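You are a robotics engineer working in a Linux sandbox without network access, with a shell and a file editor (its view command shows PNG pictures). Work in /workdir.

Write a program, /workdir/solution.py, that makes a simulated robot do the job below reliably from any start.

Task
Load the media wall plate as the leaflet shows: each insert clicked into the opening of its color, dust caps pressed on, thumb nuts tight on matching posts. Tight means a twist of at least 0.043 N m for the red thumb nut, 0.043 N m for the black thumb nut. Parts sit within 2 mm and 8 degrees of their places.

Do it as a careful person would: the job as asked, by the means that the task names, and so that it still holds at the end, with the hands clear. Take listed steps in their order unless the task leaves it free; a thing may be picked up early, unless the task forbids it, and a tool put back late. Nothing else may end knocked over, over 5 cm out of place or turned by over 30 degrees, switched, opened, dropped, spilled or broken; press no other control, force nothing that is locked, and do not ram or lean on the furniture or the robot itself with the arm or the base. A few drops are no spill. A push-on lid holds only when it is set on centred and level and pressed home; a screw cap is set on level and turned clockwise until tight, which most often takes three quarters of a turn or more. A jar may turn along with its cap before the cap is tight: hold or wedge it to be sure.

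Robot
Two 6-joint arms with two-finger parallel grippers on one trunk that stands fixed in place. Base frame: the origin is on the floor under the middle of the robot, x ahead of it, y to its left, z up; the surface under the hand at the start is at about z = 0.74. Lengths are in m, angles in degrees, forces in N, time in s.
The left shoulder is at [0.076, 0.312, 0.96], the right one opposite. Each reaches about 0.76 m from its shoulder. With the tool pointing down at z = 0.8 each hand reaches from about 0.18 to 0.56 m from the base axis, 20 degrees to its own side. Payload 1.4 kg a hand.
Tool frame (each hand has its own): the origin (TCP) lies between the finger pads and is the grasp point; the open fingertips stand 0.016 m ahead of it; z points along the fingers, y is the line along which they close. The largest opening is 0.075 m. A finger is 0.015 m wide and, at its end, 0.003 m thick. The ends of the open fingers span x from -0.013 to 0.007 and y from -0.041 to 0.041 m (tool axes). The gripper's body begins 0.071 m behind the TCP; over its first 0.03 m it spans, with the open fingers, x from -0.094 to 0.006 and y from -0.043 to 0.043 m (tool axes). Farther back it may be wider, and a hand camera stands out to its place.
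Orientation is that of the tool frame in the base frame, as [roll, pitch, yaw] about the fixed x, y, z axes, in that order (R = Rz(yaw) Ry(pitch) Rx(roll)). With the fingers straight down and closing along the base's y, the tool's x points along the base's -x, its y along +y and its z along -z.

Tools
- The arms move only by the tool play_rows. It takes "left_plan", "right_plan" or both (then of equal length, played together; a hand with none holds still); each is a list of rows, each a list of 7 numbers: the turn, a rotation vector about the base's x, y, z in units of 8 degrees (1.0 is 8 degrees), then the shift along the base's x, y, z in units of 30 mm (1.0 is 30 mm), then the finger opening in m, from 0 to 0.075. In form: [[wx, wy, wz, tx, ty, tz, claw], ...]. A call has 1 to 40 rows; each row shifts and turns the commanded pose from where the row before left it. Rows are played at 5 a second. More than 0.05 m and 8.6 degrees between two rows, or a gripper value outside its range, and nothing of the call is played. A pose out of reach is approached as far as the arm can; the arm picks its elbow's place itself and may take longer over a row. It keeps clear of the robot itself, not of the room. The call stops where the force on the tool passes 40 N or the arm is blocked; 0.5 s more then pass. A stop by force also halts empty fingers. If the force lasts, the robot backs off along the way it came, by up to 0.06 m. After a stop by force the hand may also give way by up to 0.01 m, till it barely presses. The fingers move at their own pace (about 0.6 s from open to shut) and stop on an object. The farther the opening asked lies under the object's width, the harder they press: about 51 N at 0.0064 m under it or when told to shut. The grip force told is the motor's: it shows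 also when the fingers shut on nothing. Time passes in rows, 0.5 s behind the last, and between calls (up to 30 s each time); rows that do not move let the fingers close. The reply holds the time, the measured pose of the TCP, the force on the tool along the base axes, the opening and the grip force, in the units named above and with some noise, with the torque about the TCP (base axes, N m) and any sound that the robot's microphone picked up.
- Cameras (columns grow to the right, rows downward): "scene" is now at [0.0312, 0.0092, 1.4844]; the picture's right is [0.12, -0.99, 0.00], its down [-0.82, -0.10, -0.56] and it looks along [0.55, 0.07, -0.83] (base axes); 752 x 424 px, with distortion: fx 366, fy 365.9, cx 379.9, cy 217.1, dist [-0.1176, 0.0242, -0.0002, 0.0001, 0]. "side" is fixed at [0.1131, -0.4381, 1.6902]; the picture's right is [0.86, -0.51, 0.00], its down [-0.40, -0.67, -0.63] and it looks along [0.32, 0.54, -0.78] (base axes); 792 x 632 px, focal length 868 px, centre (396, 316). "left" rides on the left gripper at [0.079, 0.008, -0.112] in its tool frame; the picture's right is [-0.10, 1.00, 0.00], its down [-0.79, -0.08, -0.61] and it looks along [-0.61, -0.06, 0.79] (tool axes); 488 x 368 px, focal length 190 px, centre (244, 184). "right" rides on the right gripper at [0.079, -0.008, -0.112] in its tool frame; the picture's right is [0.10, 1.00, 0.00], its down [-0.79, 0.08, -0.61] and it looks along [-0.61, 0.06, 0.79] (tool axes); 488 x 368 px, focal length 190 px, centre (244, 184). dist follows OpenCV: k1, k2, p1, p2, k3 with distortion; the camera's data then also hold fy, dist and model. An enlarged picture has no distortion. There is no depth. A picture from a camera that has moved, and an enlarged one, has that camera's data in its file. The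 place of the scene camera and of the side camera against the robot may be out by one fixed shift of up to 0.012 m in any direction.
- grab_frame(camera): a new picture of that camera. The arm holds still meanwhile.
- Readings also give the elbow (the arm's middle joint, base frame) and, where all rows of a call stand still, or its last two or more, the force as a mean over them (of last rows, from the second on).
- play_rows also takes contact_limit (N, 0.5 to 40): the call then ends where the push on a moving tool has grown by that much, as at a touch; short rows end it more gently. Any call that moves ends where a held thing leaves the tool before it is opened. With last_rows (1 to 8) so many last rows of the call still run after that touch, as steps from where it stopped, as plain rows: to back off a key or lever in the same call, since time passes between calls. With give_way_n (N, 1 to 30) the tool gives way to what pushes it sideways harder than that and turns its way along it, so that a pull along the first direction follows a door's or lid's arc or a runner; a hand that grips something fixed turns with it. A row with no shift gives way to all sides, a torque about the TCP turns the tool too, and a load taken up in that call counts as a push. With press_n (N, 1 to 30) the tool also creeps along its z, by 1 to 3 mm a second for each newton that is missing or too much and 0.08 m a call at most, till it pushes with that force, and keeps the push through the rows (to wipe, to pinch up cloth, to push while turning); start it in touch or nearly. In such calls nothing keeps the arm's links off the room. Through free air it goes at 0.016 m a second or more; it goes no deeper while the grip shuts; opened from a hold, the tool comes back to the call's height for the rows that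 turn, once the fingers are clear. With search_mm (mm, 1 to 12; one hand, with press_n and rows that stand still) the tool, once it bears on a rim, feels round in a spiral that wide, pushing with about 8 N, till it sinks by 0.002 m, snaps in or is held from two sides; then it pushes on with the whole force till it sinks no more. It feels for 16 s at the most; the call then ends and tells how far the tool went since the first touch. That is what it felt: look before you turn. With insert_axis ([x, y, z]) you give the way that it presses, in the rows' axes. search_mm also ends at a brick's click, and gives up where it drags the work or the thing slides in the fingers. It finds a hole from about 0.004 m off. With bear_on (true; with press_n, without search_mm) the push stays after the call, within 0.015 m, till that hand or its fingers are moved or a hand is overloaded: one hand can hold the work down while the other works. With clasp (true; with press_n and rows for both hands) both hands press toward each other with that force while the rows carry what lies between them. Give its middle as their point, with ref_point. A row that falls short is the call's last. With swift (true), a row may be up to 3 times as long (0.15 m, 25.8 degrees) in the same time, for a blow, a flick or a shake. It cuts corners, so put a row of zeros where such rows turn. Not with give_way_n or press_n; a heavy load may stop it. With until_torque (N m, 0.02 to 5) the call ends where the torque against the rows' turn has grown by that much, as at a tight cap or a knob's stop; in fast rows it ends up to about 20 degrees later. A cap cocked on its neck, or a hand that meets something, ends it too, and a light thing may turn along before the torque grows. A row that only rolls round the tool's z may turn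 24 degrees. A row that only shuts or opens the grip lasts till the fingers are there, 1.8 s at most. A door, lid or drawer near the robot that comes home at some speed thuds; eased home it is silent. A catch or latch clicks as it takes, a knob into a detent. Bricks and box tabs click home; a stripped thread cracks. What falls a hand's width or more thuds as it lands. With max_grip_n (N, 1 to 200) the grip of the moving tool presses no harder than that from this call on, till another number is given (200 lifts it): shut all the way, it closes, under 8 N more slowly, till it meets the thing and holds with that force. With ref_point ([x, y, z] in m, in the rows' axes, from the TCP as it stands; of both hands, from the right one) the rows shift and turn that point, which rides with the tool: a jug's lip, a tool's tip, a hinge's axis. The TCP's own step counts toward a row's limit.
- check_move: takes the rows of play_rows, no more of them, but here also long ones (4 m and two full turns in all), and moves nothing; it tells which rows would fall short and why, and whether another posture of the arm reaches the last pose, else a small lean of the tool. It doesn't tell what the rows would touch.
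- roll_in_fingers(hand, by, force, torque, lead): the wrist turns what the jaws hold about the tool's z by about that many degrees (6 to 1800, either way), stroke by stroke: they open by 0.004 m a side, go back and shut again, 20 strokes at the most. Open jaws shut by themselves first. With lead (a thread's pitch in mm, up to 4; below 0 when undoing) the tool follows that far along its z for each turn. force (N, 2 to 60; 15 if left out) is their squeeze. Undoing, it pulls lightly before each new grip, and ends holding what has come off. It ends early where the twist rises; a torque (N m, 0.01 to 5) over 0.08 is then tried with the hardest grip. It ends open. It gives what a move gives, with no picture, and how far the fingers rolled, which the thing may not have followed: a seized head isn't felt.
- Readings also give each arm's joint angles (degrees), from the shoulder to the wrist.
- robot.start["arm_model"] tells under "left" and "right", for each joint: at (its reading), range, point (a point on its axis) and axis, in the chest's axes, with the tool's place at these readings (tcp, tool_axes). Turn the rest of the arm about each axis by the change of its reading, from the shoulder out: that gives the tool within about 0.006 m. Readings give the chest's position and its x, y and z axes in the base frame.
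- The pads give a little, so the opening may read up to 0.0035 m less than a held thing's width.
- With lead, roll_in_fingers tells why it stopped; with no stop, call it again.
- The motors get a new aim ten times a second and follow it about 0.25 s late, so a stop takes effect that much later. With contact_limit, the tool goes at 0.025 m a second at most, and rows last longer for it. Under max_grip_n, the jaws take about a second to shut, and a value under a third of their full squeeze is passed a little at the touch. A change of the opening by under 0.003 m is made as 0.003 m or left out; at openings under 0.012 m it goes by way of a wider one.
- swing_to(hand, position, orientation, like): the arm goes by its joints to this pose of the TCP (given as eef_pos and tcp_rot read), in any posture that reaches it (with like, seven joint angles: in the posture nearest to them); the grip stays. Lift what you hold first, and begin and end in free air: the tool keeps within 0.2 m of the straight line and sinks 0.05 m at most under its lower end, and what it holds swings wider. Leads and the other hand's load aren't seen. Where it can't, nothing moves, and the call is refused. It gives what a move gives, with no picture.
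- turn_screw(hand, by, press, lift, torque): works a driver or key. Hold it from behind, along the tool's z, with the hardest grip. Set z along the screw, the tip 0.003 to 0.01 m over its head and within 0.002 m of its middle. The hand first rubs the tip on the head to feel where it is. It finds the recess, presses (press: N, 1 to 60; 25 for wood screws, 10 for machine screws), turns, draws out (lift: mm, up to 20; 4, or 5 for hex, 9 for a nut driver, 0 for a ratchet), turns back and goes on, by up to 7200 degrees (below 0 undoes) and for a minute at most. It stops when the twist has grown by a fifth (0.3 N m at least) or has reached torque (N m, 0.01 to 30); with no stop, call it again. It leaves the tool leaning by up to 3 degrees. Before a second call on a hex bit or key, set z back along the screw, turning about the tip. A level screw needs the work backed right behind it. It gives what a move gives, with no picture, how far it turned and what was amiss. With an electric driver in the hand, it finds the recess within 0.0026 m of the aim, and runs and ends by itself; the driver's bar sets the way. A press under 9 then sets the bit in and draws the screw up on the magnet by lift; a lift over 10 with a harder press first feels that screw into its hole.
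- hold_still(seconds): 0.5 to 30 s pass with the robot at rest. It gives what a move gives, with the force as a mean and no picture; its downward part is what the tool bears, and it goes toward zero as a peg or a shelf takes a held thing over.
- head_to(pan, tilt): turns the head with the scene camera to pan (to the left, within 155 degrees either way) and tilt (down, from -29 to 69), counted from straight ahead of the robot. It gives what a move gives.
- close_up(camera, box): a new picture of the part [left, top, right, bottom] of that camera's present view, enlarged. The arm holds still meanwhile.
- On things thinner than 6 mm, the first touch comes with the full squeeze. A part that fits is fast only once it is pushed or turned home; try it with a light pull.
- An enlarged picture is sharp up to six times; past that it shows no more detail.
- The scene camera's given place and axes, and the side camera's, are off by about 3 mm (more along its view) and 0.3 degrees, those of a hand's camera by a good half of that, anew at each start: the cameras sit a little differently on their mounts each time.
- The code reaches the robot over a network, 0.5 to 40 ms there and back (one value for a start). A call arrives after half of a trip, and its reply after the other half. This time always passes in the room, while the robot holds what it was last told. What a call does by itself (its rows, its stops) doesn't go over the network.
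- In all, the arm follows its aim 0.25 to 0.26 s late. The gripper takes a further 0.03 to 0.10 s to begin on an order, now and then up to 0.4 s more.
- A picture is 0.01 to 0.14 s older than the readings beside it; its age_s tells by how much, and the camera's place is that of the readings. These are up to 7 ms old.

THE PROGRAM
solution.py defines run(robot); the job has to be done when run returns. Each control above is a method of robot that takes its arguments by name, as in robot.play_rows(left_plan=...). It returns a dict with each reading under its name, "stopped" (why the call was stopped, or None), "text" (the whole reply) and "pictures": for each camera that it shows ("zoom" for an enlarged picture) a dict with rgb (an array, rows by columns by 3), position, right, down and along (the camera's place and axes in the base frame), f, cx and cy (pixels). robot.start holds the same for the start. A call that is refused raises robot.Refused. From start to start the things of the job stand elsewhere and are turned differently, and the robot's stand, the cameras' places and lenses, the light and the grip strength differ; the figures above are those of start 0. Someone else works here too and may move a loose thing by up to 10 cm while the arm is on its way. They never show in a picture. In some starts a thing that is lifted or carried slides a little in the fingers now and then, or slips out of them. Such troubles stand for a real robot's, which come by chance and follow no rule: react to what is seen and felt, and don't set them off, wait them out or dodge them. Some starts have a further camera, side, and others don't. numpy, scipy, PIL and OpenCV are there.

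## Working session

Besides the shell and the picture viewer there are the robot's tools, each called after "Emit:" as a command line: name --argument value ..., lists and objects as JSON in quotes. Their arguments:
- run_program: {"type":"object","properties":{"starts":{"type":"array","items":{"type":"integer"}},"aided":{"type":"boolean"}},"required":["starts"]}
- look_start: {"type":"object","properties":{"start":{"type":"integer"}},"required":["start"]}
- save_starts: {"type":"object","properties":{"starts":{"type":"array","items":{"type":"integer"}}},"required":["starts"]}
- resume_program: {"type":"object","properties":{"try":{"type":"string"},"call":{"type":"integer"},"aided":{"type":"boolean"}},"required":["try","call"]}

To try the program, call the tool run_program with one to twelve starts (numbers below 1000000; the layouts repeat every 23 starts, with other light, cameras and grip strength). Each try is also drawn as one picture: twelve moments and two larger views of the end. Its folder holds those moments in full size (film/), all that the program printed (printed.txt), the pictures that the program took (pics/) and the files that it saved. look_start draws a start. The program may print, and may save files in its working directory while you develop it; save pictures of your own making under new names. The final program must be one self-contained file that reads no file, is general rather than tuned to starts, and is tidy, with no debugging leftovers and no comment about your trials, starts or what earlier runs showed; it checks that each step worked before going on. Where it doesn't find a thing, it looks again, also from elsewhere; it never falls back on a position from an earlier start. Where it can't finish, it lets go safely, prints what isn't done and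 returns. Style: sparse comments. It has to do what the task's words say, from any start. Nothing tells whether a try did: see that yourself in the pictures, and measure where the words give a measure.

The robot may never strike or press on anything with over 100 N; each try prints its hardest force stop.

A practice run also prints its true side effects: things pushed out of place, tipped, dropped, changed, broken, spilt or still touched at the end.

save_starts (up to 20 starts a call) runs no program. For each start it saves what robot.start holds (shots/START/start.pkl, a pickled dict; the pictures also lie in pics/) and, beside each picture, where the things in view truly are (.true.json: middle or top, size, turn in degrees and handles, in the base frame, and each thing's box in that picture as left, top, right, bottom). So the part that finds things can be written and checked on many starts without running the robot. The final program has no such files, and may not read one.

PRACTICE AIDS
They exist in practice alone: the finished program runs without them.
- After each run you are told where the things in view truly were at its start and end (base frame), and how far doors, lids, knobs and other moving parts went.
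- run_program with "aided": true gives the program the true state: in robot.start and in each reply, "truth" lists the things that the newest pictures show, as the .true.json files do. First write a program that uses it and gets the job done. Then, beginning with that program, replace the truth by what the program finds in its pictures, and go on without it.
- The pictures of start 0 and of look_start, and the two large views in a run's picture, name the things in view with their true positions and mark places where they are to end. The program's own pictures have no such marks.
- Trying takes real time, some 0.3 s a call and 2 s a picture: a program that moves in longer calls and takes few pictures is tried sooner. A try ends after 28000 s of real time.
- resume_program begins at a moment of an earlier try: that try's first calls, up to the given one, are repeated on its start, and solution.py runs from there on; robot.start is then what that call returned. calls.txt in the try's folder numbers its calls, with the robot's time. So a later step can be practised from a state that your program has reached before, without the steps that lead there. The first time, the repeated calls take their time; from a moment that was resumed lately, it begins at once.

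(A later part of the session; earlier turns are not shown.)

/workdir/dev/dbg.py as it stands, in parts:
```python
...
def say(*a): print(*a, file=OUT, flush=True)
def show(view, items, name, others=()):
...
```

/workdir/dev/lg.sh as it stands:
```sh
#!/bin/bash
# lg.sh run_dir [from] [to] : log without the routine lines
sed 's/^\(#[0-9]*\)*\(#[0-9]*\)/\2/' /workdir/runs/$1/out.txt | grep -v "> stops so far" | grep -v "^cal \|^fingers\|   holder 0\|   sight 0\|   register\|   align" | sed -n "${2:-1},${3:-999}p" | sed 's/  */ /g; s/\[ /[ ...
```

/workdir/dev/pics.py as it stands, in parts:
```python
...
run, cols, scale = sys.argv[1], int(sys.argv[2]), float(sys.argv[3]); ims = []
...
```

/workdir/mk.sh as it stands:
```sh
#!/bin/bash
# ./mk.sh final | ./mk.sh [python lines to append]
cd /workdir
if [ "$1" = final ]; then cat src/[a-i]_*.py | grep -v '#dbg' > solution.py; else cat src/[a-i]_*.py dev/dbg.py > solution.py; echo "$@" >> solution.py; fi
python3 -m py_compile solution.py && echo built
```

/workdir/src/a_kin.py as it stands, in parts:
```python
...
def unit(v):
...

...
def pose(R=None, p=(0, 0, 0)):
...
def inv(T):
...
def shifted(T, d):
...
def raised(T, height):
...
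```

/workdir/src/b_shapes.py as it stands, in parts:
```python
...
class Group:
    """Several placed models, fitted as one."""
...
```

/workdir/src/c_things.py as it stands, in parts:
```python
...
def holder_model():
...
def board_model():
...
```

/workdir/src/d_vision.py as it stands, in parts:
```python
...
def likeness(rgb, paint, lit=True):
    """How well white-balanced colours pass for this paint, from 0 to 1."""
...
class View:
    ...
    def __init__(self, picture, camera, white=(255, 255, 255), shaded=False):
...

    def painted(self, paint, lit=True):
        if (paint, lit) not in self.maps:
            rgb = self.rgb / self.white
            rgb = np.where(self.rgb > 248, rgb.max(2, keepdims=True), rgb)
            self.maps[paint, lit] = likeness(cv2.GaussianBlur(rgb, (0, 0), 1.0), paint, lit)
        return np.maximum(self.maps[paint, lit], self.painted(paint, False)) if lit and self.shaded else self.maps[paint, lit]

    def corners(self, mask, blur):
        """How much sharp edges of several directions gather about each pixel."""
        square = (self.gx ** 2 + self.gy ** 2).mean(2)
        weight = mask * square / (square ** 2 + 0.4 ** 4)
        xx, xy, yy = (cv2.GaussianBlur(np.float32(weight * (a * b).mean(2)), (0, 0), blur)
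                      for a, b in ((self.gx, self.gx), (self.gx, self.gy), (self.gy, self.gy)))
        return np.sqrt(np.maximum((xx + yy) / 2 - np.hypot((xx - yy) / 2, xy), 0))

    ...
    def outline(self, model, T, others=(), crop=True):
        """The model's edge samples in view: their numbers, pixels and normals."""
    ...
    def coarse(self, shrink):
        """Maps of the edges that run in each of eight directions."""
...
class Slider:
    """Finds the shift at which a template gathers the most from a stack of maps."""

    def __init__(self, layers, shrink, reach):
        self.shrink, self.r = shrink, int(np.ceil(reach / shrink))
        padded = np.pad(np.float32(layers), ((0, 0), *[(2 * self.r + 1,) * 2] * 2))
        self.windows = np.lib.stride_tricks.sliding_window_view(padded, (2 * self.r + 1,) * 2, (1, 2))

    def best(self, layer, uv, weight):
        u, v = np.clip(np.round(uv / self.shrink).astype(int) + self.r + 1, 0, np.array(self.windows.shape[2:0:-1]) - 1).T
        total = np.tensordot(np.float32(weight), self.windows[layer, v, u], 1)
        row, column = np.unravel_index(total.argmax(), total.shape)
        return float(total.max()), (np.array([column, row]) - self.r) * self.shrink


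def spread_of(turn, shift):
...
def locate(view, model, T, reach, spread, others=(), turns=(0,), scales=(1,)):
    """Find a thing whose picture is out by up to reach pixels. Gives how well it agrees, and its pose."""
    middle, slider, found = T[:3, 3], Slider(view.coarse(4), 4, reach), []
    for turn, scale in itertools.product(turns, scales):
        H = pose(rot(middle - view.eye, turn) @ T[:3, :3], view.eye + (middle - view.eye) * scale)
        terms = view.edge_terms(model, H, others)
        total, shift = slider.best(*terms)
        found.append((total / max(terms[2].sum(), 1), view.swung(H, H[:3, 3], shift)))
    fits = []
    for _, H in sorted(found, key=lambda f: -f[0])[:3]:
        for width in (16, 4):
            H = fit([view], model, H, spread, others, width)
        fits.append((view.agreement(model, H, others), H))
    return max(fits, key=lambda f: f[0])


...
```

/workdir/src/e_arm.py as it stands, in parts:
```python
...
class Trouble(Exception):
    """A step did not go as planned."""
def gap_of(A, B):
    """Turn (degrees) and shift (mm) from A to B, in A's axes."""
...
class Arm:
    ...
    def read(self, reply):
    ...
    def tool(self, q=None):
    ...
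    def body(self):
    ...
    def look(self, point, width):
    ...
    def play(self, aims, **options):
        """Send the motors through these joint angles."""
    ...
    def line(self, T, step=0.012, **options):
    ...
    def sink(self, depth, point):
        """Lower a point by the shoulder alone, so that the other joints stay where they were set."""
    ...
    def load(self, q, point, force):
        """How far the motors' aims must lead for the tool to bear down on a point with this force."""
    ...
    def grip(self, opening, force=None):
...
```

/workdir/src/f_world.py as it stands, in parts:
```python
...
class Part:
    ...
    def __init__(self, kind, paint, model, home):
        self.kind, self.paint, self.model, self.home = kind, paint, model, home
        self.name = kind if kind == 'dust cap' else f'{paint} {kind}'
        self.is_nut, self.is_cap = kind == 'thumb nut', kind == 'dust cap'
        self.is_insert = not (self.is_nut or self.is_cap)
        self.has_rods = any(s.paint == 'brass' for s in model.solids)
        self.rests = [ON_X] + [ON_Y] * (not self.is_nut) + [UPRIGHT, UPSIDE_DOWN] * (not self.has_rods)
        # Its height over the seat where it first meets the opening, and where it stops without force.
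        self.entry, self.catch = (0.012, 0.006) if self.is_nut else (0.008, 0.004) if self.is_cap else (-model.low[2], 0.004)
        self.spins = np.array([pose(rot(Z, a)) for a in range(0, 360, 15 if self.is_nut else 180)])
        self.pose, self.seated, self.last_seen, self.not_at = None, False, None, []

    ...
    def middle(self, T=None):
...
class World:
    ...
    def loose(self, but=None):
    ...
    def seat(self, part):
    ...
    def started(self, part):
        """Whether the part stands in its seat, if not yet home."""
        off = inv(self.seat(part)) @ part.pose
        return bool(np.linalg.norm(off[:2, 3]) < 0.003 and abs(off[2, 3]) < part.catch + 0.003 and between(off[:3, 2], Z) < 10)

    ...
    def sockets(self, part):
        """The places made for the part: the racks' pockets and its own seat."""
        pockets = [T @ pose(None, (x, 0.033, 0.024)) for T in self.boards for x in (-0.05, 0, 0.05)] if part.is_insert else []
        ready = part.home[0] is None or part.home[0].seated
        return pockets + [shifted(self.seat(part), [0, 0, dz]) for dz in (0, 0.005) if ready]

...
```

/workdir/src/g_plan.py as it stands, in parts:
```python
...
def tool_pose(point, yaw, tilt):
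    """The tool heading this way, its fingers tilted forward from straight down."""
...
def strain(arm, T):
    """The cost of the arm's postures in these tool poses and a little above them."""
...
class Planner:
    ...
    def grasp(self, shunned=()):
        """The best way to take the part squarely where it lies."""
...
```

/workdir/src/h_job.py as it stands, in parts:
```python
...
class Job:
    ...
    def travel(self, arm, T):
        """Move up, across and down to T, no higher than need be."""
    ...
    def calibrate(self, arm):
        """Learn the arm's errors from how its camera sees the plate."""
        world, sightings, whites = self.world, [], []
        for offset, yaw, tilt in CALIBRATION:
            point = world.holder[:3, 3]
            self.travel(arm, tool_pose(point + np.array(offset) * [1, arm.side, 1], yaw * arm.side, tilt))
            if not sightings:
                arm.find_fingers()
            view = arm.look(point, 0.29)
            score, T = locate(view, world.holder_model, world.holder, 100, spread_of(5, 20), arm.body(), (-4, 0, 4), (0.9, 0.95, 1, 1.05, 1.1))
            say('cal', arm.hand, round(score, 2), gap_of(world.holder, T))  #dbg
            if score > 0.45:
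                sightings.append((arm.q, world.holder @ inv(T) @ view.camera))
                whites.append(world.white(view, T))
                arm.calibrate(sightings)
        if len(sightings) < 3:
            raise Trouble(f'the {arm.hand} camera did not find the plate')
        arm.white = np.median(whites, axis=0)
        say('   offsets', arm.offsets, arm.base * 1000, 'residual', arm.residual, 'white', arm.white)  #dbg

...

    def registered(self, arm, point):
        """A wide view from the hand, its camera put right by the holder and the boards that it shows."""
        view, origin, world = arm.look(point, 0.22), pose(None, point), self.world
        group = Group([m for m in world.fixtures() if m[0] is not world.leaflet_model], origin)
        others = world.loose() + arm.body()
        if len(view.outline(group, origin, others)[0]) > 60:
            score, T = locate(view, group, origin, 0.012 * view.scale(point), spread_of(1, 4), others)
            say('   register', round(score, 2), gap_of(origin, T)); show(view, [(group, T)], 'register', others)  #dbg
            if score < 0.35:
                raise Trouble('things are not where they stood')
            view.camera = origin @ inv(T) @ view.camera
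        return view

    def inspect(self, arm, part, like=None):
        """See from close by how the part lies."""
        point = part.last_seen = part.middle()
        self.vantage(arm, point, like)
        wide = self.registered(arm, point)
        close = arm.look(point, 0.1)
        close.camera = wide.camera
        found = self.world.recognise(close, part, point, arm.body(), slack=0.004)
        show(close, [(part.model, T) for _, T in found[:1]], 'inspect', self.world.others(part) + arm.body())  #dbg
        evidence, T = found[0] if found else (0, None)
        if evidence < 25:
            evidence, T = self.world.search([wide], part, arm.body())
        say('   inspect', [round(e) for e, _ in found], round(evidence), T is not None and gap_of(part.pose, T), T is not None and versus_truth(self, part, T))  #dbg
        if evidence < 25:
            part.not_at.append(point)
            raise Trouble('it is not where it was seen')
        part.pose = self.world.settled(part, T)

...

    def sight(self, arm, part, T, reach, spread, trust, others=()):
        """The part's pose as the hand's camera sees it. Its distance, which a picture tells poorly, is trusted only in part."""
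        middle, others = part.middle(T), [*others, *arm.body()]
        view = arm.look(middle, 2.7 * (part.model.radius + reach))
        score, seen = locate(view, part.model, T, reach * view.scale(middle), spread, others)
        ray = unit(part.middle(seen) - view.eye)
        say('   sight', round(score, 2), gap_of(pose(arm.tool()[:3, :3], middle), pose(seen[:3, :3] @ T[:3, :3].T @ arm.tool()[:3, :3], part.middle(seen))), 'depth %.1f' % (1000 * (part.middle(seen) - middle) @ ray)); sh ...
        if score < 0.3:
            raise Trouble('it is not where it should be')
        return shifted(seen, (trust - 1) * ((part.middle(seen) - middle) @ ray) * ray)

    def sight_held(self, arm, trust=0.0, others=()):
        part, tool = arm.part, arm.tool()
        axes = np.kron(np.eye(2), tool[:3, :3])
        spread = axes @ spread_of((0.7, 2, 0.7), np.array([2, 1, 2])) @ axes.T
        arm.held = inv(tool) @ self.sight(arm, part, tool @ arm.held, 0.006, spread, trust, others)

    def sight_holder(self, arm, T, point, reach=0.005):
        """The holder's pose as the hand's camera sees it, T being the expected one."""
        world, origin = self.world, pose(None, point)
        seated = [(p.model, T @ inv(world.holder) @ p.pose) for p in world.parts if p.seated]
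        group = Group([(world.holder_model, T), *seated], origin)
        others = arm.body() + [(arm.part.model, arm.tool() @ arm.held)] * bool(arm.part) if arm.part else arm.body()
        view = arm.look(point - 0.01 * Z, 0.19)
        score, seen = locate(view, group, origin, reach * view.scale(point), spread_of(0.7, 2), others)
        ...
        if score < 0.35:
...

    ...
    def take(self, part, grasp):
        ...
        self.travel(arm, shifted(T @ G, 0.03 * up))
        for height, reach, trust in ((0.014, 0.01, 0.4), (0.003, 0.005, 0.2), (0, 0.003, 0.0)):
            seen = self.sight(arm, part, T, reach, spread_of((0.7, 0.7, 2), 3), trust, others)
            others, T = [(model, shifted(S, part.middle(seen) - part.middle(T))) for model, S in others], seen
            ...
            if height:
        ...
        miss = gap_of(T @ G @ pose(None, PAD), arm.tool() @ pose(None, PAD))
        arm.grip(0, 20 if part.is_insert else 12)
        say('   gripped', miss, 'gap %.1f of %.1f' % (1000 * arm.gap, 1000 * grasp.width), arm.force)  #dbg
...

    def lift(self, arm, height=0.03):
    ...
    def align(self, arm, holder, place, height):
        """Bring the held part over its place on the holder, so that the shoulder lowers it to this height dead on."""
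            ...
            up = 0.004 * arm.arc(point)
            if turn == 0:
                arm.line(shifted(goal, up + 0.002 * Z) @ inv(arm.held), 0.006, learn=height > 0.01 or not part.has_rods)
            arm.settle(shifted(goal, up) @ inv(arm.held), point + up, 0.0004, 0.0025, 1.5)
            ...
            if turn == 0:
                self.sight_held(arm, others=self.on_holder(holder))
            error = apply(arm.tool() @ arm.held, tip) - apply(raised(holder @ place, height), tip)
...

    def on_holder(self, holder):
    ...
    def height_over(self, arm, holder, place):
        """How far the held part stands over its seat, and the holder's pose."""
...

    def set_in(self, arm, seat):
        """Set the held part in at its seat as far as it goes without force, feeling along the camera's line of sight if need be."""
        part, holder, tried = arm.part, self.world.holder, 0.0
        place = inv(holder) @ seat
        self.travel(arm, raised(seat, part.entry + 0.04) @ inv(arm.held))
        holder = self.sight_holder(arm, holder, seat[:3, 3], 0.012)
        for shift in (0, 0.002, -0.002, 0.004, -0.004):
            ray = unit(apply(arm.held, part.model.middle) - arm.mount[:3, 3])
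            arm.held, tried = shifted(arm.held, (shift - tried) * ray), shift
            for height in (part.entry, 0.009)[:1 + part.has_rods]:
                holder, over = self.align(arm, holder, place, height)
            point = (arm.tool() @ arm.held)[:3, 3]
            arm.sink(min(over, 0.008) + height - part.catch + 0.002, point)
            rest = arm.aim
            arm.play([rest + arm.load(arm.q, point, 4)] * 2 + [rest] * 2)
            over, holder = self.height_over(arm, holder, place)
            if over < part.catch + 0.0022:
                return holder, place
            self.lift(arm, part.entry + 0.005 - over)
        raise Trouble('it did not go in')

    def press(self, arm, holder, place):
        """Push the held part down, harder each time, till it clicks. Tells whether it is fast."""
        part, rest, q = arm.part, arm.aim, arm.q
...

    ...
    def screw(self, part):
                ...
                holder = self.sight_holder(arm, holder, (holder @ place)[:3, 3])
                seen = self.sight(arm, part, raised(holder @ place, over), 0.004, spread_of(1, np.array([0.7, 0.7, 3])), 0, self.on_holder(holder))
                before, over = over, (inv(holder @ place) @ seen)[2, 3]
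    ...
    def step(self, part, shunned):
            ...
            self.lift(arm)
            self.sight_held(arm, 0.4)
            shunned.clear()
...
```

View /tmp/m.png

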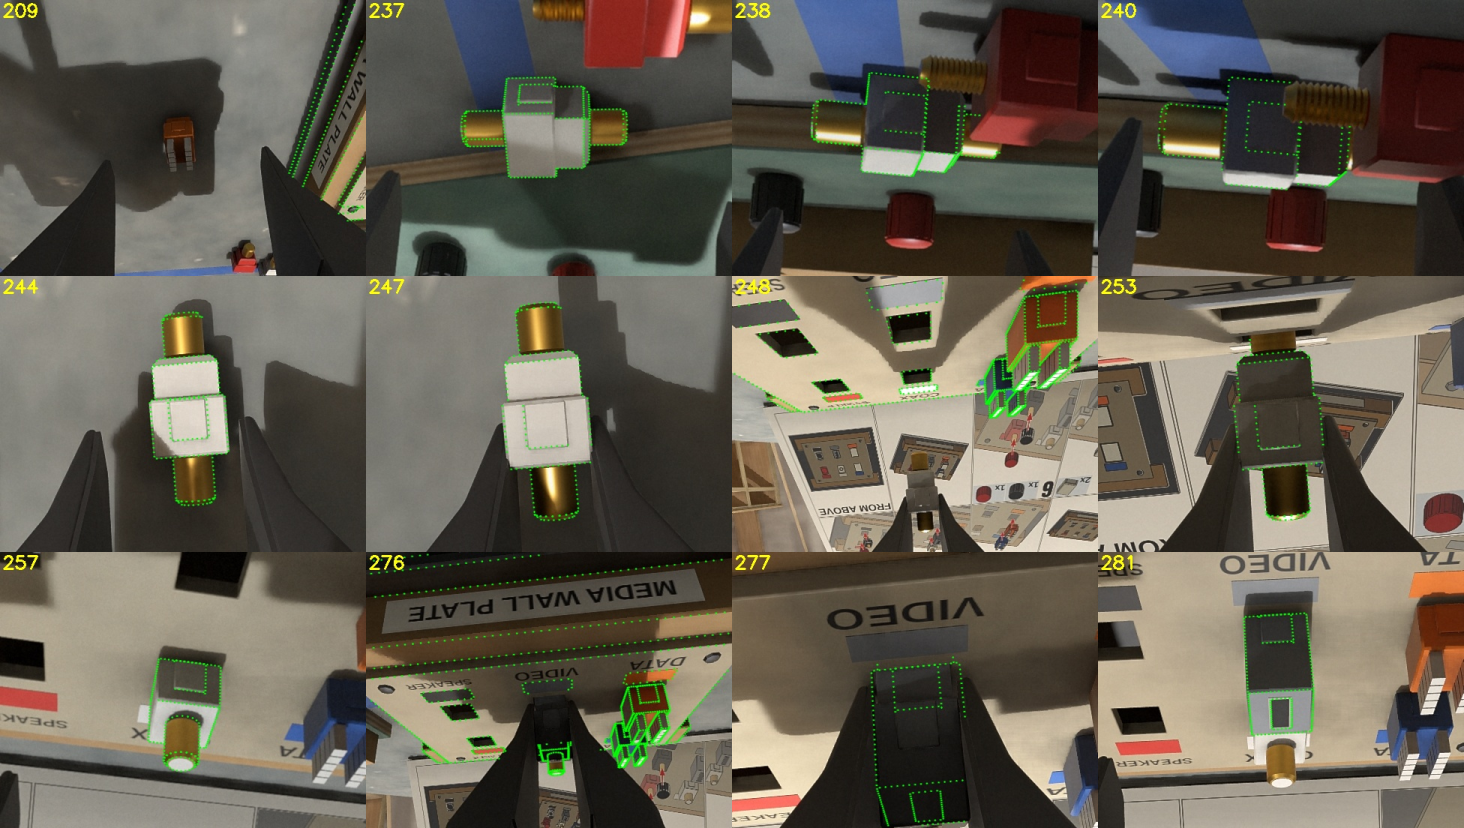

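```bash
cd /workdir
python3 - <<'E'
s=open('src/f_world.py').read()
s=s.replace('''        # Its height over the seat where it first meets the opening, and where it stops without force.
        self.entry, self.catch = (0.012, 0.006) if self.is_nut else (0.008, 0.004) if self.is_cap else (-model.low[2], 0.004)
''','''        # Its heights over the seat where it meets the rim, and where it stops without force.
        self.rim, self.catch = (0.012, 0.006) if self.is_nut else (0.008, 0.002) if self.is_cap else (0.009, 0.001)
''').replace("abs(off[2, 3]) < part.catch + 0.003","abs(off[2, 3]) < part.rim - 0.002")
s=s.replace("for dz in (0, 0.005) if ready]","for dz in (0, 0.006) if ready]")
open('src/f_world.py','w').write(s)

s=open('src/d_vision.py').read()
old=s[s.index("    def painted("):s.index("    def corners(")]
new='''    def painted(self, paint, lit=True):
        if (paint, lit) not in self.maps:
            rgb = self.rgb / self.white
            rgb = cv2.GaussianBlur(np.where(self.rgb > 248, rgb.max(2, keepdims=True), rgb), (0, 0), 1.0)
            self.maps[paint, lit] = np.max([likeness(gain * rgb, paint, lit) for gain in (1, 1.5, 2.2, 3.2)[:1 + self.shaded * (2 + lit)]], axis=0)
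        return self.maps[paint, lit]

'''
s=s.replace(old,new)
s=s.replace('''    def __init__(self, layers, shrink, reach):
        self.shrink, self.r = shrink, int(np.ceil(reach / shrink))
''','''    def __init__(self, layers, shrink, reach, drag=0.0):
        self.shrink, self.r = shrink, int(np.ceil(reach / shrink))
        square = np.linspace(-1, 1, 2 * self.r + 1) ** 2
        self.worth = 1 - drag * (square + square[:, None])
''').replace("total = np.tensordot(np.float32(weight), self.windows[layer, v, u], 1)","total = np.tensordot(np.float32(weight), self.windows[layer, v, u], 1) * self.worth")
s=s.replace("Slider(view.coarse(4), 4, reach), []","Slider(view.coarse(4), 4, reach, 0.1), []")
open('src/d_vision.py','w').write(s)

s=open('src/h_job.py').read()
s=s.replace('''            point = world.holder[:3, 3]
            self.travel(arm, tool_pose(point + np.array(offset) * [1, arm.side, 1], yaw * arm.side, tilt))
''','''            point = world.holder[:3, 3]
            T = tool_pose(point + np.array(offset) * [1, arm.side, 1], yaw * arm.side, tilt)
            poses = np.array([shifted(T, np.array([-0.6, 0.8 * arm.side, 0]) * back) for back in np.arange(0, 0.25, 0.01)])
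            self.travel(arm, poses[np.maximum(strain(arm, poses), 0.1).argmin()])
''')
old=s[s.index("    def registered("):s.index("    def inspect(")]
new='''    def registered(self, arm, point):
        """A wide view from the hand, its camera put right by the holder or else a board that it shows."""
        view, world, anchored = arm.look(point, 0.22), self.world, False
        for i, (model, T) in enumerate([(world.holder_model, world.holder)] + [(world.board_model, T) for T in world.boards]):
            others = [o for o in world.others() if o[1] is not T] + arm.body()
            if len(view.outline(model, T, others)[0]) > 0.12 * len(model.at):
                origin = pose(None, point)
                group = Group([(model, T)], origin)
                spread = spread_of((0.1, 0.1, 2), np.array([4, 4, 0.5])) if anchored else spread_of((0.7, 0.7, 2), 4)
                score, seen = locate(view, group, origin, 0.012 * view.scale(point), spread, others)
                say('   register', i, round(score, 2), gap_of(origin, seen)); show(view, [(group, seen)], 'register', others)  #dbg
                if score < 0.3:
                    raise Trouble('things are not where they stood')
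                if anchored:
                    world.boards[i - 1] = seen @ inv(origin) @ T
                else:
                    view.camera, anchored = origin @ inv(seen) @ view.camera, True
        return view

'''
s=s.replace(old,new)
s=s.replace('''    def sight(self, arm, part, T, reach, spread, trust, others=()):''','''    def sight(self, arm, part, T, reach, spread, others=()):''')
s=s.replace('''        return shifted(seen, (trust - 1) * ((part.middle(seen) - middle) @ ray) * ray)''','''        return shifted(seen, -(0.3 if part.is_insert else 0.6) * ((part.middle(seen) - middle) @ ray) * ray)''')
s=s.replace("def sight_held(self, arm, trust=0.0, others=()):","def sight_held(self, arm, others=()):").replace("0.006, spread, trust, others)","0.006, spread, others)")
s=s.replace("self.sight_held(arm, others=self.on_holder(holder))","self.sight_held(arm, self.on_holder(holder))").replace("self.sight_held(arm, 0.4)","self.sight_held(arm)")
s=s.replace("for height, reach, trust in ((0.014, 0.01, 0.4), (0.003, 0.005, 0.2), (0, 0.003, 0.0)):","for height, reach in ((0.014, 0.01), (0.003, 0.005), (0, 0.003)):").replace("spread_of((0.7, 0.7, 2), 3), trust, others)","spread_of((0.7, 0.7, 2), 3), others)")
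s=s.replace("np.array([0.7, 0.7, 3])), 0, self.on_holder(holder))","np.array([0.7, 0.7, 3])), self.on_holder(holder))")
s=s.replace("arm.grip(0, 20 if part.is_insert else 12)","arm.grip(0, 15 if not (part.is_insert and grasp.exact) else 200 if grasp.width < 0.025 else 25)")
s=s.replace('''        others = arm.body() + [(arm.part.model, arm.tool() @ arm.held)] * bool(arm.part) if arm.part else arm.body()
''','''        others = arm.body() + ([(arm.part.model, arm.tool() @ arm.held)] if arm.part else [])
''')
old=s[s.index("    def set_in("):s.index("    def press(")]
new='''    def set_in(self, arm, seat):
        """Set the held part in as far as it goes without force, feeling along the camera's line of sight if need be."""
        part, holder = arm.part, self.world.holder
        place, heights = inv(holder) @ seat, [-part.model.low[2]] * part.has_rods + [part.rim]
        self.travel(arm, raised(seat, heights[0] + 0.04) @ inv(arm.held))
        holder = self.sight_holder(arm, holder, seat[:3, 3], 0.012)
        ahead = unit(np.cross(arm.tool()[:3, 1], Z)) @ holder[:3, :3]
        for shift in (0, 0.0017, -0.0017, 0.0034, -0.0034):
            for height in heights:
                holder, over = self.align(arm, holder, shifted(place, shift * ahead), height)
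            point = (arm.tool() @ arm.held)[:3, 3]
            arm.sink(min(over, 0.008) + 0.001, point)
            arm.line(raised(arm.tool(), part.catch - part.rim), 0.003, learn=False)
            rest = arm.aim
            for force in (4, 8)[:1 + part.is_insert]:
                arm.play([rest + arm.load(arm.q, point, force), rest, rest], swift=True)
            over, holder = self.height_over(arm, holder, place)
            if over < part.rim - 0.003:
                return holder, place
            self.lift(arm, heights[0] + 0.005 - over)
        raise Trouble('it did not go in')

'''
s=s.replace(old,new)
s=s.replace("            if turn == 0:\n                self.sight_held(arm, self.on_holder(holder))","            if turn < 2:\n                self.sight_held(arm, self.on_holder(holder))")
open('src/h_job.py','w').write(s)
E
./mk.sh ''; python3 - <<'E'
exec(open('/workdir/dev/u.py').read())
print(len(holder_model().at), len(board_model().at))
E
```

```text
built
1748 732
```

Emit:
run_program --starts '[0,3,5,6,11,16]' --aided true

```text
start 0: the program ran to its end; ended at 4712 s after 3764 calls; force stops 0; side effects: none; picture: runs/019_start0/film.png
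truly, at the start (base frame, m): wall plate holder middle [0.55, 0.063, 0.76], turned -81.0 degrees; grey video coupler middle [0.564, 0.361, 0.783], turned -88.0 degrees; orange data jack middle [0.566, 0.311, 0.782], turned -88.0 degrees; blue data jack middle [0.568, 0.261, 0.782], turned -88.0 degrees; black speaker post middle [0.642, -0.134, 0.748], turned -106.0 degrees; white coax coupler middle [0.532, -0.164, 0.76], turned 93.0 degrees; red speaker post middle [0.644, -0.179, 0.748], turned 82.0 degrees; dust cap middle [0.567, 0.219, 0.752], turned -10.0 degrees; dust cap middle [0.534, 0.362, 0.758], turned 4.0 degrees; red thumb nut middle [0.438, -0.155, 0.748], turned 10.0 degrees; black thumb nut middle [0.485, -0.091, 0.76], turned 163.0 degrees; jack parts board middle [0.534, 0.31, 0.758], turned -88.0 degrees
truly, at the end (base frame, m): wall plate holder middle [0.543, 0.065, 0.76], turned -84.0 degrees; grey video coupler middle [0.523, 0.063, 0.788], turned -84.0 degrees; orange data jack middle [0.518, 0.109, 0.787], turned -84.0 degrees; blue data jack middle [0.56, 0.113, 0.786], turned -85.0 degrees; black speaker post middle [0.527, 0.017, 0.783], turned -84.0 degrees; white coax coupler middle [0.564, 0.067, 0.783], turned 97.0 degrees; red speaker post middle [0.569, 0.021, 0.783], turned -84.0 degrees; dust cap middle [0.56, 0.113, 0.8], turned 97.0 degrees; dust cap middle [0.518, 0.109, 0.802], turned -82.0 degrees; red thumb nut middle [0.569, 0.021, 0.802], turned -92.0 degrees; black thumb nut middle [0.386, -0.211, 0.747], turned -151.0 degrees; jack parts board middle [0.539, 0.311, 0.758], turned -90.0 degrees
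not done: ['dust cap', 'red thumb nut', 'black thumb nut']

start 3: the program ran to its end; ended at 4345 s after 3004 calls; force stops 0; side effects: none; picture: runs/019_start3/film.png
truly, at the start (base frame, m): wall plate holder middle [0.552, 0.008, 0.76], turned -90.0 degrees; grey video coupler middle [0.572, 0.324, 0.783], turned -83.0 degrees; orange data jack middle [0.578, 0.274, 0.782], turned -83.0 degrees; blue data jack middle [0.585, 0.224, 0.782], turned -83.0 degrees; black speaker post middle [0.541, -0.171, 0.76], turned -73.0 degrees; white coax coupler middle [0.499, -0.111, 0.75], turned 90.0 degrees; red speaker post middle [0.636, -0.143, 0.75], turned 10.0 degrees; dust cap middle [0.469, 0.349, 0.749], turned 75.0 degrees; dust cap middle [0.509, 0.166, 0.749], turned 6.0 degrees; red thumb nut middle [0.523, -0.217, 0.76], turned -134.0 degrees; black thumb nut middle [0.442, -0.214, 0.748], turned 95.0 degrees; jack parts board middle [0.546, 0.27, 0.758], turned -83.0 degrees; post parts board middle [0.54, -0.21, 0.758], turned -90.0 degrees
truly, at the end (base frame, m): wall plate holder middle [0.549, 0.007, 0.76], turned -91.0 degrees; grey video coupler middle [0.528, 0.007, 0.788], turned -92.0 degrees; orange data jack middle [0.529, 0.053, 0.787], turned -91.0 degrees; blue data jack middle [0.571, 0.052, 0.787], turned -91.0 degrees; black speaker post middle [0.527, -0.039, 0.783], turned 89.0 degrees; white coax coupler middle [0.57, 0.006, 0.783], turned 88.0 degrees; red speaker post middle [0.569, -0.04, 0.783], turned -92.0 degrees; dust cap middle [0.574, 0.051, 0.809], turned 88.0 degrees; dust cap middle [0.592, 0.047, 0.791], turned 168.0 degrees; red thumb nut middle [0.569, -0.04, 0.802], turned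 -99.0 degrees; black thumb nut middle [0.542, -0.055, 0.787], turned -149.0 degrees
not done: ['dust cap', 'dust cap', 'red thumb nut', 'black thumb nut']

start 5: the program ran to its end; ended at 2347 s after 1733 calls; force stops 0; side effects: none; picture: runs/019_start5/film.png
truly, at the start (base frame, m): wall plate holder middle [0.544, -0.019, 0.76], turned -85.0 degrees; grey video coupler middle [0.58, 0.247, 0.783], turned -102.0 degrees; orange data jack middle [0.569, 0.198, 0.782], turned -102.0 degrees; blue data jack middle [0.559, 0.149, 0.782], turned -102.0 degrees; black speaker post middle [0.526, -0.222, 0.76], turned -75.0 degrees; white coax coupler middle [0.505, -0.164, 0.751], turned 85.0 degrees; red speaker post middle [0.615, -0.275, 0.748], turned 92.0 degrees; dust cap middle [0.604, 0.141, 0.746], turned -144.0 degrees; dust cap middle [0.502, 0.182, 0.758], turned -102.0 degrees; red thumb nut middle [0.482, -0.214, 0.76], turned 8.0 degrees; black thumb nut middle [0.51, -0.29, 0.76], turned -90.0 degrees; jack parts board middle [0.538, 0.205, 0.758], turned -102.0 degrees; post parts board middle [0.54, -0.26, 0.758], turned -90.0 degrees
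truly, at the end (base frame, m): wall plate holder middle [0.544, -0.02, 0.76], turned -85.0 degrees; grey video coupler middle [0.523, -0.021, 0.788], turned -84.0 degrees; orange data jack middle [0.519, 0.024, 0.786], turned -84.0 degrees; blue data jack middle [0.561, 0.028, 0.786], turned -86.0 degrees; black speaker post middle [0.527, -0.067, 0.783], turned -86.0 degrees; white coax coupler middle [0.565, -0.018, 0.783], turned -85.0 degrees; red speaker post middle [0.663, -0.055, 0.75], turned -125.0 degrees; dust cap middle [0.519, 0.024, 0.8], turned -82.0 degrees; dust cap middle [0.561, 0.028, 0.8], turned -84.0 degrees; red thumb nut middle [0.642, -0.041, 0.75], turned -125.0 degrees; black thumb nut middle [0.527, -0.067, 0.802], turned -63.0 degrees
not done: ['red thumb nut']

start 6: the program ran to its end; ended at 4003 s after 3216 calls; force stops 0; side effects: none; picture: runs/019_start6/film.png
truly, at the start (base frame, m): wall plate holder middle [0.545, 0.041, 0.76], turned -90.0 degrees; grey video coupler middle [0.574, 0.317, 0.783], turned -92.0 degrees; orange data jack middle [0.572, 0.267, 0.782], turned -92.0 degrees; blue data jack middle [0.57, 0.217, 0.782], turned -92.0 degrees; black speaker post middle [0.508, -0.214, 0.76], turned 52.0 degrees; white coax coupler middle [0.488, -0.146, 0.76], turned 154.0 degrees; red speaker post middle [0.619, -0.085, 0.748], turned 123.0 degrees; dust cap middle [0.51, 0.328, 0.758], turned -6.0 degrees; dust cap middle [0.531, 0.2, 0.758], turned 66.0 degrees; red thumb nut middle [0.549, -0.122, 0.748], turned 124.0 degrees; black thumb nut middle [0.472, -0.192, 0.748], turned 77.0 degrees; jack parts board middle [0.54, 0.268, 0.758], turned -92.0 degrees
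truly, at the end (base frame, m): wall plate holder middle [0.545, 0.041, 0.76], turned -90.0 degrees; grey video coupler middle [0.524, 0.041, 0.788], turned -90.0 degrees; orange data jack middle [0.524, 0.087, 0.787], turned -90.0 degrees; blue data jack middle [0.566, 0.087, 0.786], turned -91.0 degrees; black speaker post middle [0.524, -0.005, 0.783], turned -89.0 degrees; white coax coupler middle [0.566, 0.041, 0.783], turned 92.0 degrees; red speaker post middle [0.566, -0.005, 0.783], turned 90.0 degrees; dust cap middle [0.566, 0.087, 0.8], turned -91.0 degrees; dust cap middle [0.524, 0.087, 0.8], turned 89.0 degrees; red thumb nut middle [0.566, -0.005, 0.802], turned -34.0 degrees; black thumb nut middle [0.524, -0.005, 0.803], turned -138.0 degrees
not done: ['red thumb nut', 'black thumb nut']

start 11: the program ran to its end; ended at 3295 s after 2589 calls; force stops 0; side effects: none; picture: runs/019_start11/film.png
truly, at the start (base frame, m): wall plate holder middle [0.563, -0.065, 0.76], turned -93.0 degrees; grey video coupler middle [0.567, 0.195, 0.783], turned -92.0 degrees; orange data jack middle [0.565, 0.145, 0.782], turned -92.0 degrees; blue data jack middle [0.563, 0.095, 0.782], turned -92.0 degrees; black speaker post middle [0.503, -0.31, 0.76], turned 145.0 degrees; white coax coupler middle [0.526, -0.233, 0.76], turned 83.0 degrees; red speaker post middle [0.539, -0.311, 0.76], turned 75.0 degrees; dust cap middle [0.501, 0.125, 0.758], turned 157.0 degrees; dust cap middle [0.485, 0.221, 0.758], turned -83.0 degrees; red thumb nut middle [0.588, -0.222, 0.748], turned -119.0 degrees; black thumb nut middle [0.452, -0.275, 0.747], turned 32.0 degrees; post parts board middle [0.54, -0.31, 0.758], turned -90.0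 degrees; jack parts board middle [0.533, 0.146, 0.758], turned -92.0 degrees
truly, at the end (base frame, m): wall plate holder middle [0.564, -0.065, 0.76], turned -94.0 degrees; grey video coupler middle [0.543, -0.064, 0.788], turned 88.0 degrees; orange data jack middle [0.546, -0.018, 0.786], turned -94.0 degrees; blue data jack middle [0.587, -0.02, 0.787], turned -93.0 degrees; black speaker post middle [0.54, -0.11, 0.783], turned -94.0 degrees; white coax coupler middle [0.585, -0.066, 0.783], turned -94.0 degrees; red speaker post middle [0.582, -0.112, 0.784], turned -94.0 degrees; dust cap middle [0.546, -0.018, 0.8], turned 85.0 degrees; dust cap middle [0.587, -0.02, 0.8], turned 87.0 degrees; red thumb nut middle [0.582, -0.112, 0.809], turned -103.0 degrees; black thumb nut middle [0.533, -0.08, 0.787], turned -11.0 degrees
not done: ['red thumb nut', 'black thumb nut']

start 16: the program ran to its end; ended at 2021 s after 1733 calls; force stops 1, the hardest at 40 N; side effects: none; picture: runs/019_start16/film.png
truly, at the start (base frame, m): wall plate holder middle [0.591, -0.002, 0.76], turned -87.0 degrees; grey video coupler middle [0.569, 0.307, 0.783], turned -88.0 degrees; orange data jack middle [0.571, 0.257, 0.782], turned -88.0 degrees; blue data jack middle [0.573, 0.207, 0.782], turned -88.0 degrees; black speaker post middle [0.513, -0.141, 0.76], turned 154.0 degrees; white coax coupler middle [0.572, -0.21, 0.779], turned -90.0 degrees; red speaker post middle [0.532, -0.219, 0.76], turned 71.0 degrees; dust cap middle [0.483, 0.364, 0.746], turned 88.0 degrees; dust cap middle [0.641, 0.285, 0.746], turned -110.0 degrees; red thumb nut middle [0.611, -0.16, 0.747], turned 44.0 degrees; black thumb nut middle [0.487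, -0.217, 0.76], turned -109.0 degrees; jack parts board middle [0.539, 0.256, 0.758], turned -88.0 degrees; post parts board middle [0.54, -0.21, 0.758], turned -90.0 degrees
truly, at the end (base frame, m): wall plate holder middle [0.592, -0.003, 0.76], turned -87.0 degrees; grey video coupler middle [0.571, -0.004, 0.788], turned -86.0 degrees; orange data jack middle [0.568, 0.042, 0.786], turned -87.0 degrees; blue data jack middle [0.61, 0.045, 0.787], turned -85.0 degrees; black speaker post middle [0.573, -0.05, 0.783], turned 93.0 degrees; white coax coupler middle [0.612, -0.001, 0.783], turned -87.0 degrees; red speaker post middle [0.615, -0.047, 0.783], turned 93.0 degrees; dust cap middle [0.568, 0.042, 0.8], turned -86.0 degrees; dust cap middle [0.644, 0.286, 0.746], turned -111.0 degrees; red thumb nut middle [0.615, -0.047, 0.806], turned 172.0 degrees; black thumb nut middle [0.595, -0.042, 0.787], turned -80.0 degrees
not done: ['dust cap', 'red thumb nut', 'black thumb nut']
```

```bash
cd /workdir
cat > dev/sum.py <<'E'
import sys, glob, re
for d in sorted(glob.glob(f'/workdir/runs/{sys.argv[1]}*'), key=lambda d: int(d.split('start')[1])):
    out = []; last = None; pic = ''
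    for i, l in enumerate(open(d + '/out.txt')):
        m = re.match(r'^(#\d+)+', l)
        if m: pic = m.group(1); l = l[m.end():]
        m = re.match(r'^((?:\w+ ){2,3})(\d+)$', l)
        if m:
            if m.group(1) != last: out.append(' |' + ''.join(w[:3] for w in m.group(1).split()[::2 if 'dust' not in l else 1]) + '@' + m.group(2))
            last = m.group(1); out.append('.')
        if 'TROUBLE' in l: out.append('<' + l.split('TROUBLE ')[1].strip()[-22:].replace(' ', '_') + pic + '>')
        if '   grasp' in l and 'exact' not in l: out.append('p')
        if 'push' in l and 'True' in l: out.append('*' + l.split()[1])
        if 'Traceback' in l: out.append(' CRASH')
        if l.startswith('END'): out.append(' ' + l.strip())
    print(d.split('_')[-1], ''.join(out))
E
python3 dev/sum.py 019
```

```text
start0  |blujac@65.<it_did_not_go_in#40>.<it_did_not_go_in#80>.<it_did_not_go_in#119>.<it_did_not_go_in#160>.<it_did_not_go_in#206>.*17 |orajac@859.*17 |whicou@904...*20 |grecou@1090.*17 |redpos@1176.<not_where_it_should_be#320>....*20 |blapos@1402.<not_where_it_should_be#365>.<not_where_it_should_be#370>.<it_did_not_go_in#429>..<it_did_not_go_in#498>..<e_not_where_they_stood#518>. |duscap@2080.<not_where_it_should_be#533>.*20...<not_where_it_should_be#570>.p<not_where_it_should_be#574>.p<the_fingers_missed_it#580>.p<the_fingers_missed_it#586>.p<not_where_it_should_be#590>.p<not_where_it_should_be#594>.p<not_where_it_should_be#598> |rednut@2556....<it_did_not_go_in#670>..<not_where_it_should_be#725>.<not_where_it_should_be#733>.<s_now_the_measured_one#740>.<_not_where_it_was_seen#742>.<not_where_it_should_be#750>.<s_now_the_measured_one#755> |blanut@3821........<_not_where_it_was_seen#898>.<_not_where_it_was_seen#901>.p<s_now_the_measured_one#907>.p<s_now_the_measured_one#913>..<not_where_it_should_be#922>..<not_where_it_should_be#959>.<not_where_it_should_be#962>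 END real 5918 cpu 659
start3  |blujac@65.*14 |orajac@176.*17 |whicou@229..<it_did_not_go_in#129>.<it_did_not_go_in#187>..*17 |grecou@795.*20 |redpos@877...*17 |blapos@997.<s_now_the_measured_one#298>..<it_did_not_go_in#369>.. |duscap@1364..p<not_where_it_should_be#419>...<s_now_the_measured_one#437>.<not_where_it_should_be#442>.<not_where_it_should_be#444>..<not_where_it_should_be#452>..p<not_where_it_should_be#468>.<not_where_it_should_be#474>.<not_where_it_should_be#478>.p<not_where_it_should_be#481>.p<not_where_it_should_be#484>.p<not_where_it_should_be#486>.p<not_where_it_should_be#488>.p<not_where_it_should_be#493>.p<not_where_it_should_be#495> |rednut@2155..p..<s_now_the_measured_one#574>.<s_now_the_measured_one#587>.<not_where_it_should_be#595>.<s_now_the_measured_one#601>.<not_where_it_should_be#609>.<not_where_it_should_be#617>.<not_where_it_should_be#625> |blanut@3764...<s_no_place_to_leave_it#672>.<_not_where_it_was_seen#674>.<_not_where_it_was_seen#676>.<it_was_not_found#686>.<_not_where_it_was_seen#688>.<it_was_not_found#698>.<_not_where_it_was_seen#701> END real 5391 cpu 681
start5  |blujac@67.*14 |orajac@194.*14 |whicou@237...*28 |grecou@409.*17 |redpos@468.... |blapos@664...*20 |duscap@805.*17.p.*11 |rednut@1022.<it_did_not_go_in#301>.<it_did_not_go_in#342>....p<not_where_it_should_be#370>.p<not_where_it_should_be#372>.p<not_where_it_should_be#375>.p<not_where_it_should_be#378>.<the_arm_fell_short#378> |blanut@1547.<not_where_it_should_be#382>.<not_where_it_should_be#386>.. END real 3069 cpu 206
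start6  |blujac@67.*11 |orajac@129.*14 |whicou@171..<it_did_not_go_in#100>.. |grecou@653. |redpos@714.p..*17 |blapos@956.<it_did_not_go_in#306>.<it_did_not_go_in#378>.<it_did_not_go_in#449>..*17 |duscap@1805.*20..<not_where_it_should_be#544>.*14 |rednut@2200.<not_where_it_should_be#592>.p<not_where_it_should_be#598>.<not_where_it_should_be#600>.p..<_not_where_it_was_seen#638>.p..<not_where_it_should_be#685>.<s_now_the_measured_one#697>.<_not_where_it_was_seen#700> |blanut@3068.<not_where_it_should_be#722>.<not_where_it_should_be#725>.<not_where_it_should_be#731>..<s_now_the_measured_one#773>.<it_was_not_found#784>.<it_was_not_found#794>.<it_was_not_found#805> END real 5147 cpu 496
start11  |blujac@66.*14 |orajac@119.*11 |whicou@210..*14 |grecou@308.<it_did_not_go_in#124>. |redpos@548.<not_where_it_should_be#154>.. |blapos@765..<s_now_the_measured_one#210>..*20 |duscap@966..<not_where_it_should_be#253>.<it_did_not_go_in#294>.<it_did_not_go_in#335>.*14.*14 |rednut@1480.p....<_not_where_it_was_seen#465>.<_not_where_it_was_seen#467>.<_not_where_it_was_seen#469>.<_not_where_it_was_seen#471>.p.........<it_did_not_go_in#554>..p<not_where_it_should_be#598> |blanut@2522..p<not_where_it_should_be#636>.<it_was_not_found#646>.<it_was_not_found#656>.<it_was_not_found#666>.<it_was_not_found#676>.<it_was_not_found#686>.<it_was_not_found#696> END real 4129 cpu 534
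start16  |blujac@67.*20 |orajac@119.*14 |whicou@167.*17 |grecou@284.<it_did_not_go_in#107>. |redpos@486...*17 |blapos@650...*28 |duscap@850.<not_where_it_should_be#214>.<not_where_it_should_be#219>.<not_where_it_should_be#224>.p<not_where_it_should_be#229>.p<s_no_place_to_leave_it#235>.<not_where_it_should_be#240>.<not_where_it_should_be#245>..<it_did_not_go_in#286>.*14 |rednut@1279.p<not_where_it_should_be#302>.p<not_where_it_should_be#306>.p<not_where_it_should_be#313>.p..<_not_where_it_was_seen#355>.<not_where_it_should_be#362>.<_not_where_it_was_seen#364>.<s_now_the_measured_one#369> |blanut@1762.<not_where_it_should_be#373>.<it_did_not_go_in#413>..<_not_where_it_was_seen#436>.<_place_is_out_of_reach#436>.<_place_is_out_of_reach#436>.<_place_is_out_of_reach#436>.<_place_is_out_of_reach#436> END real 2617 cpu 283
```

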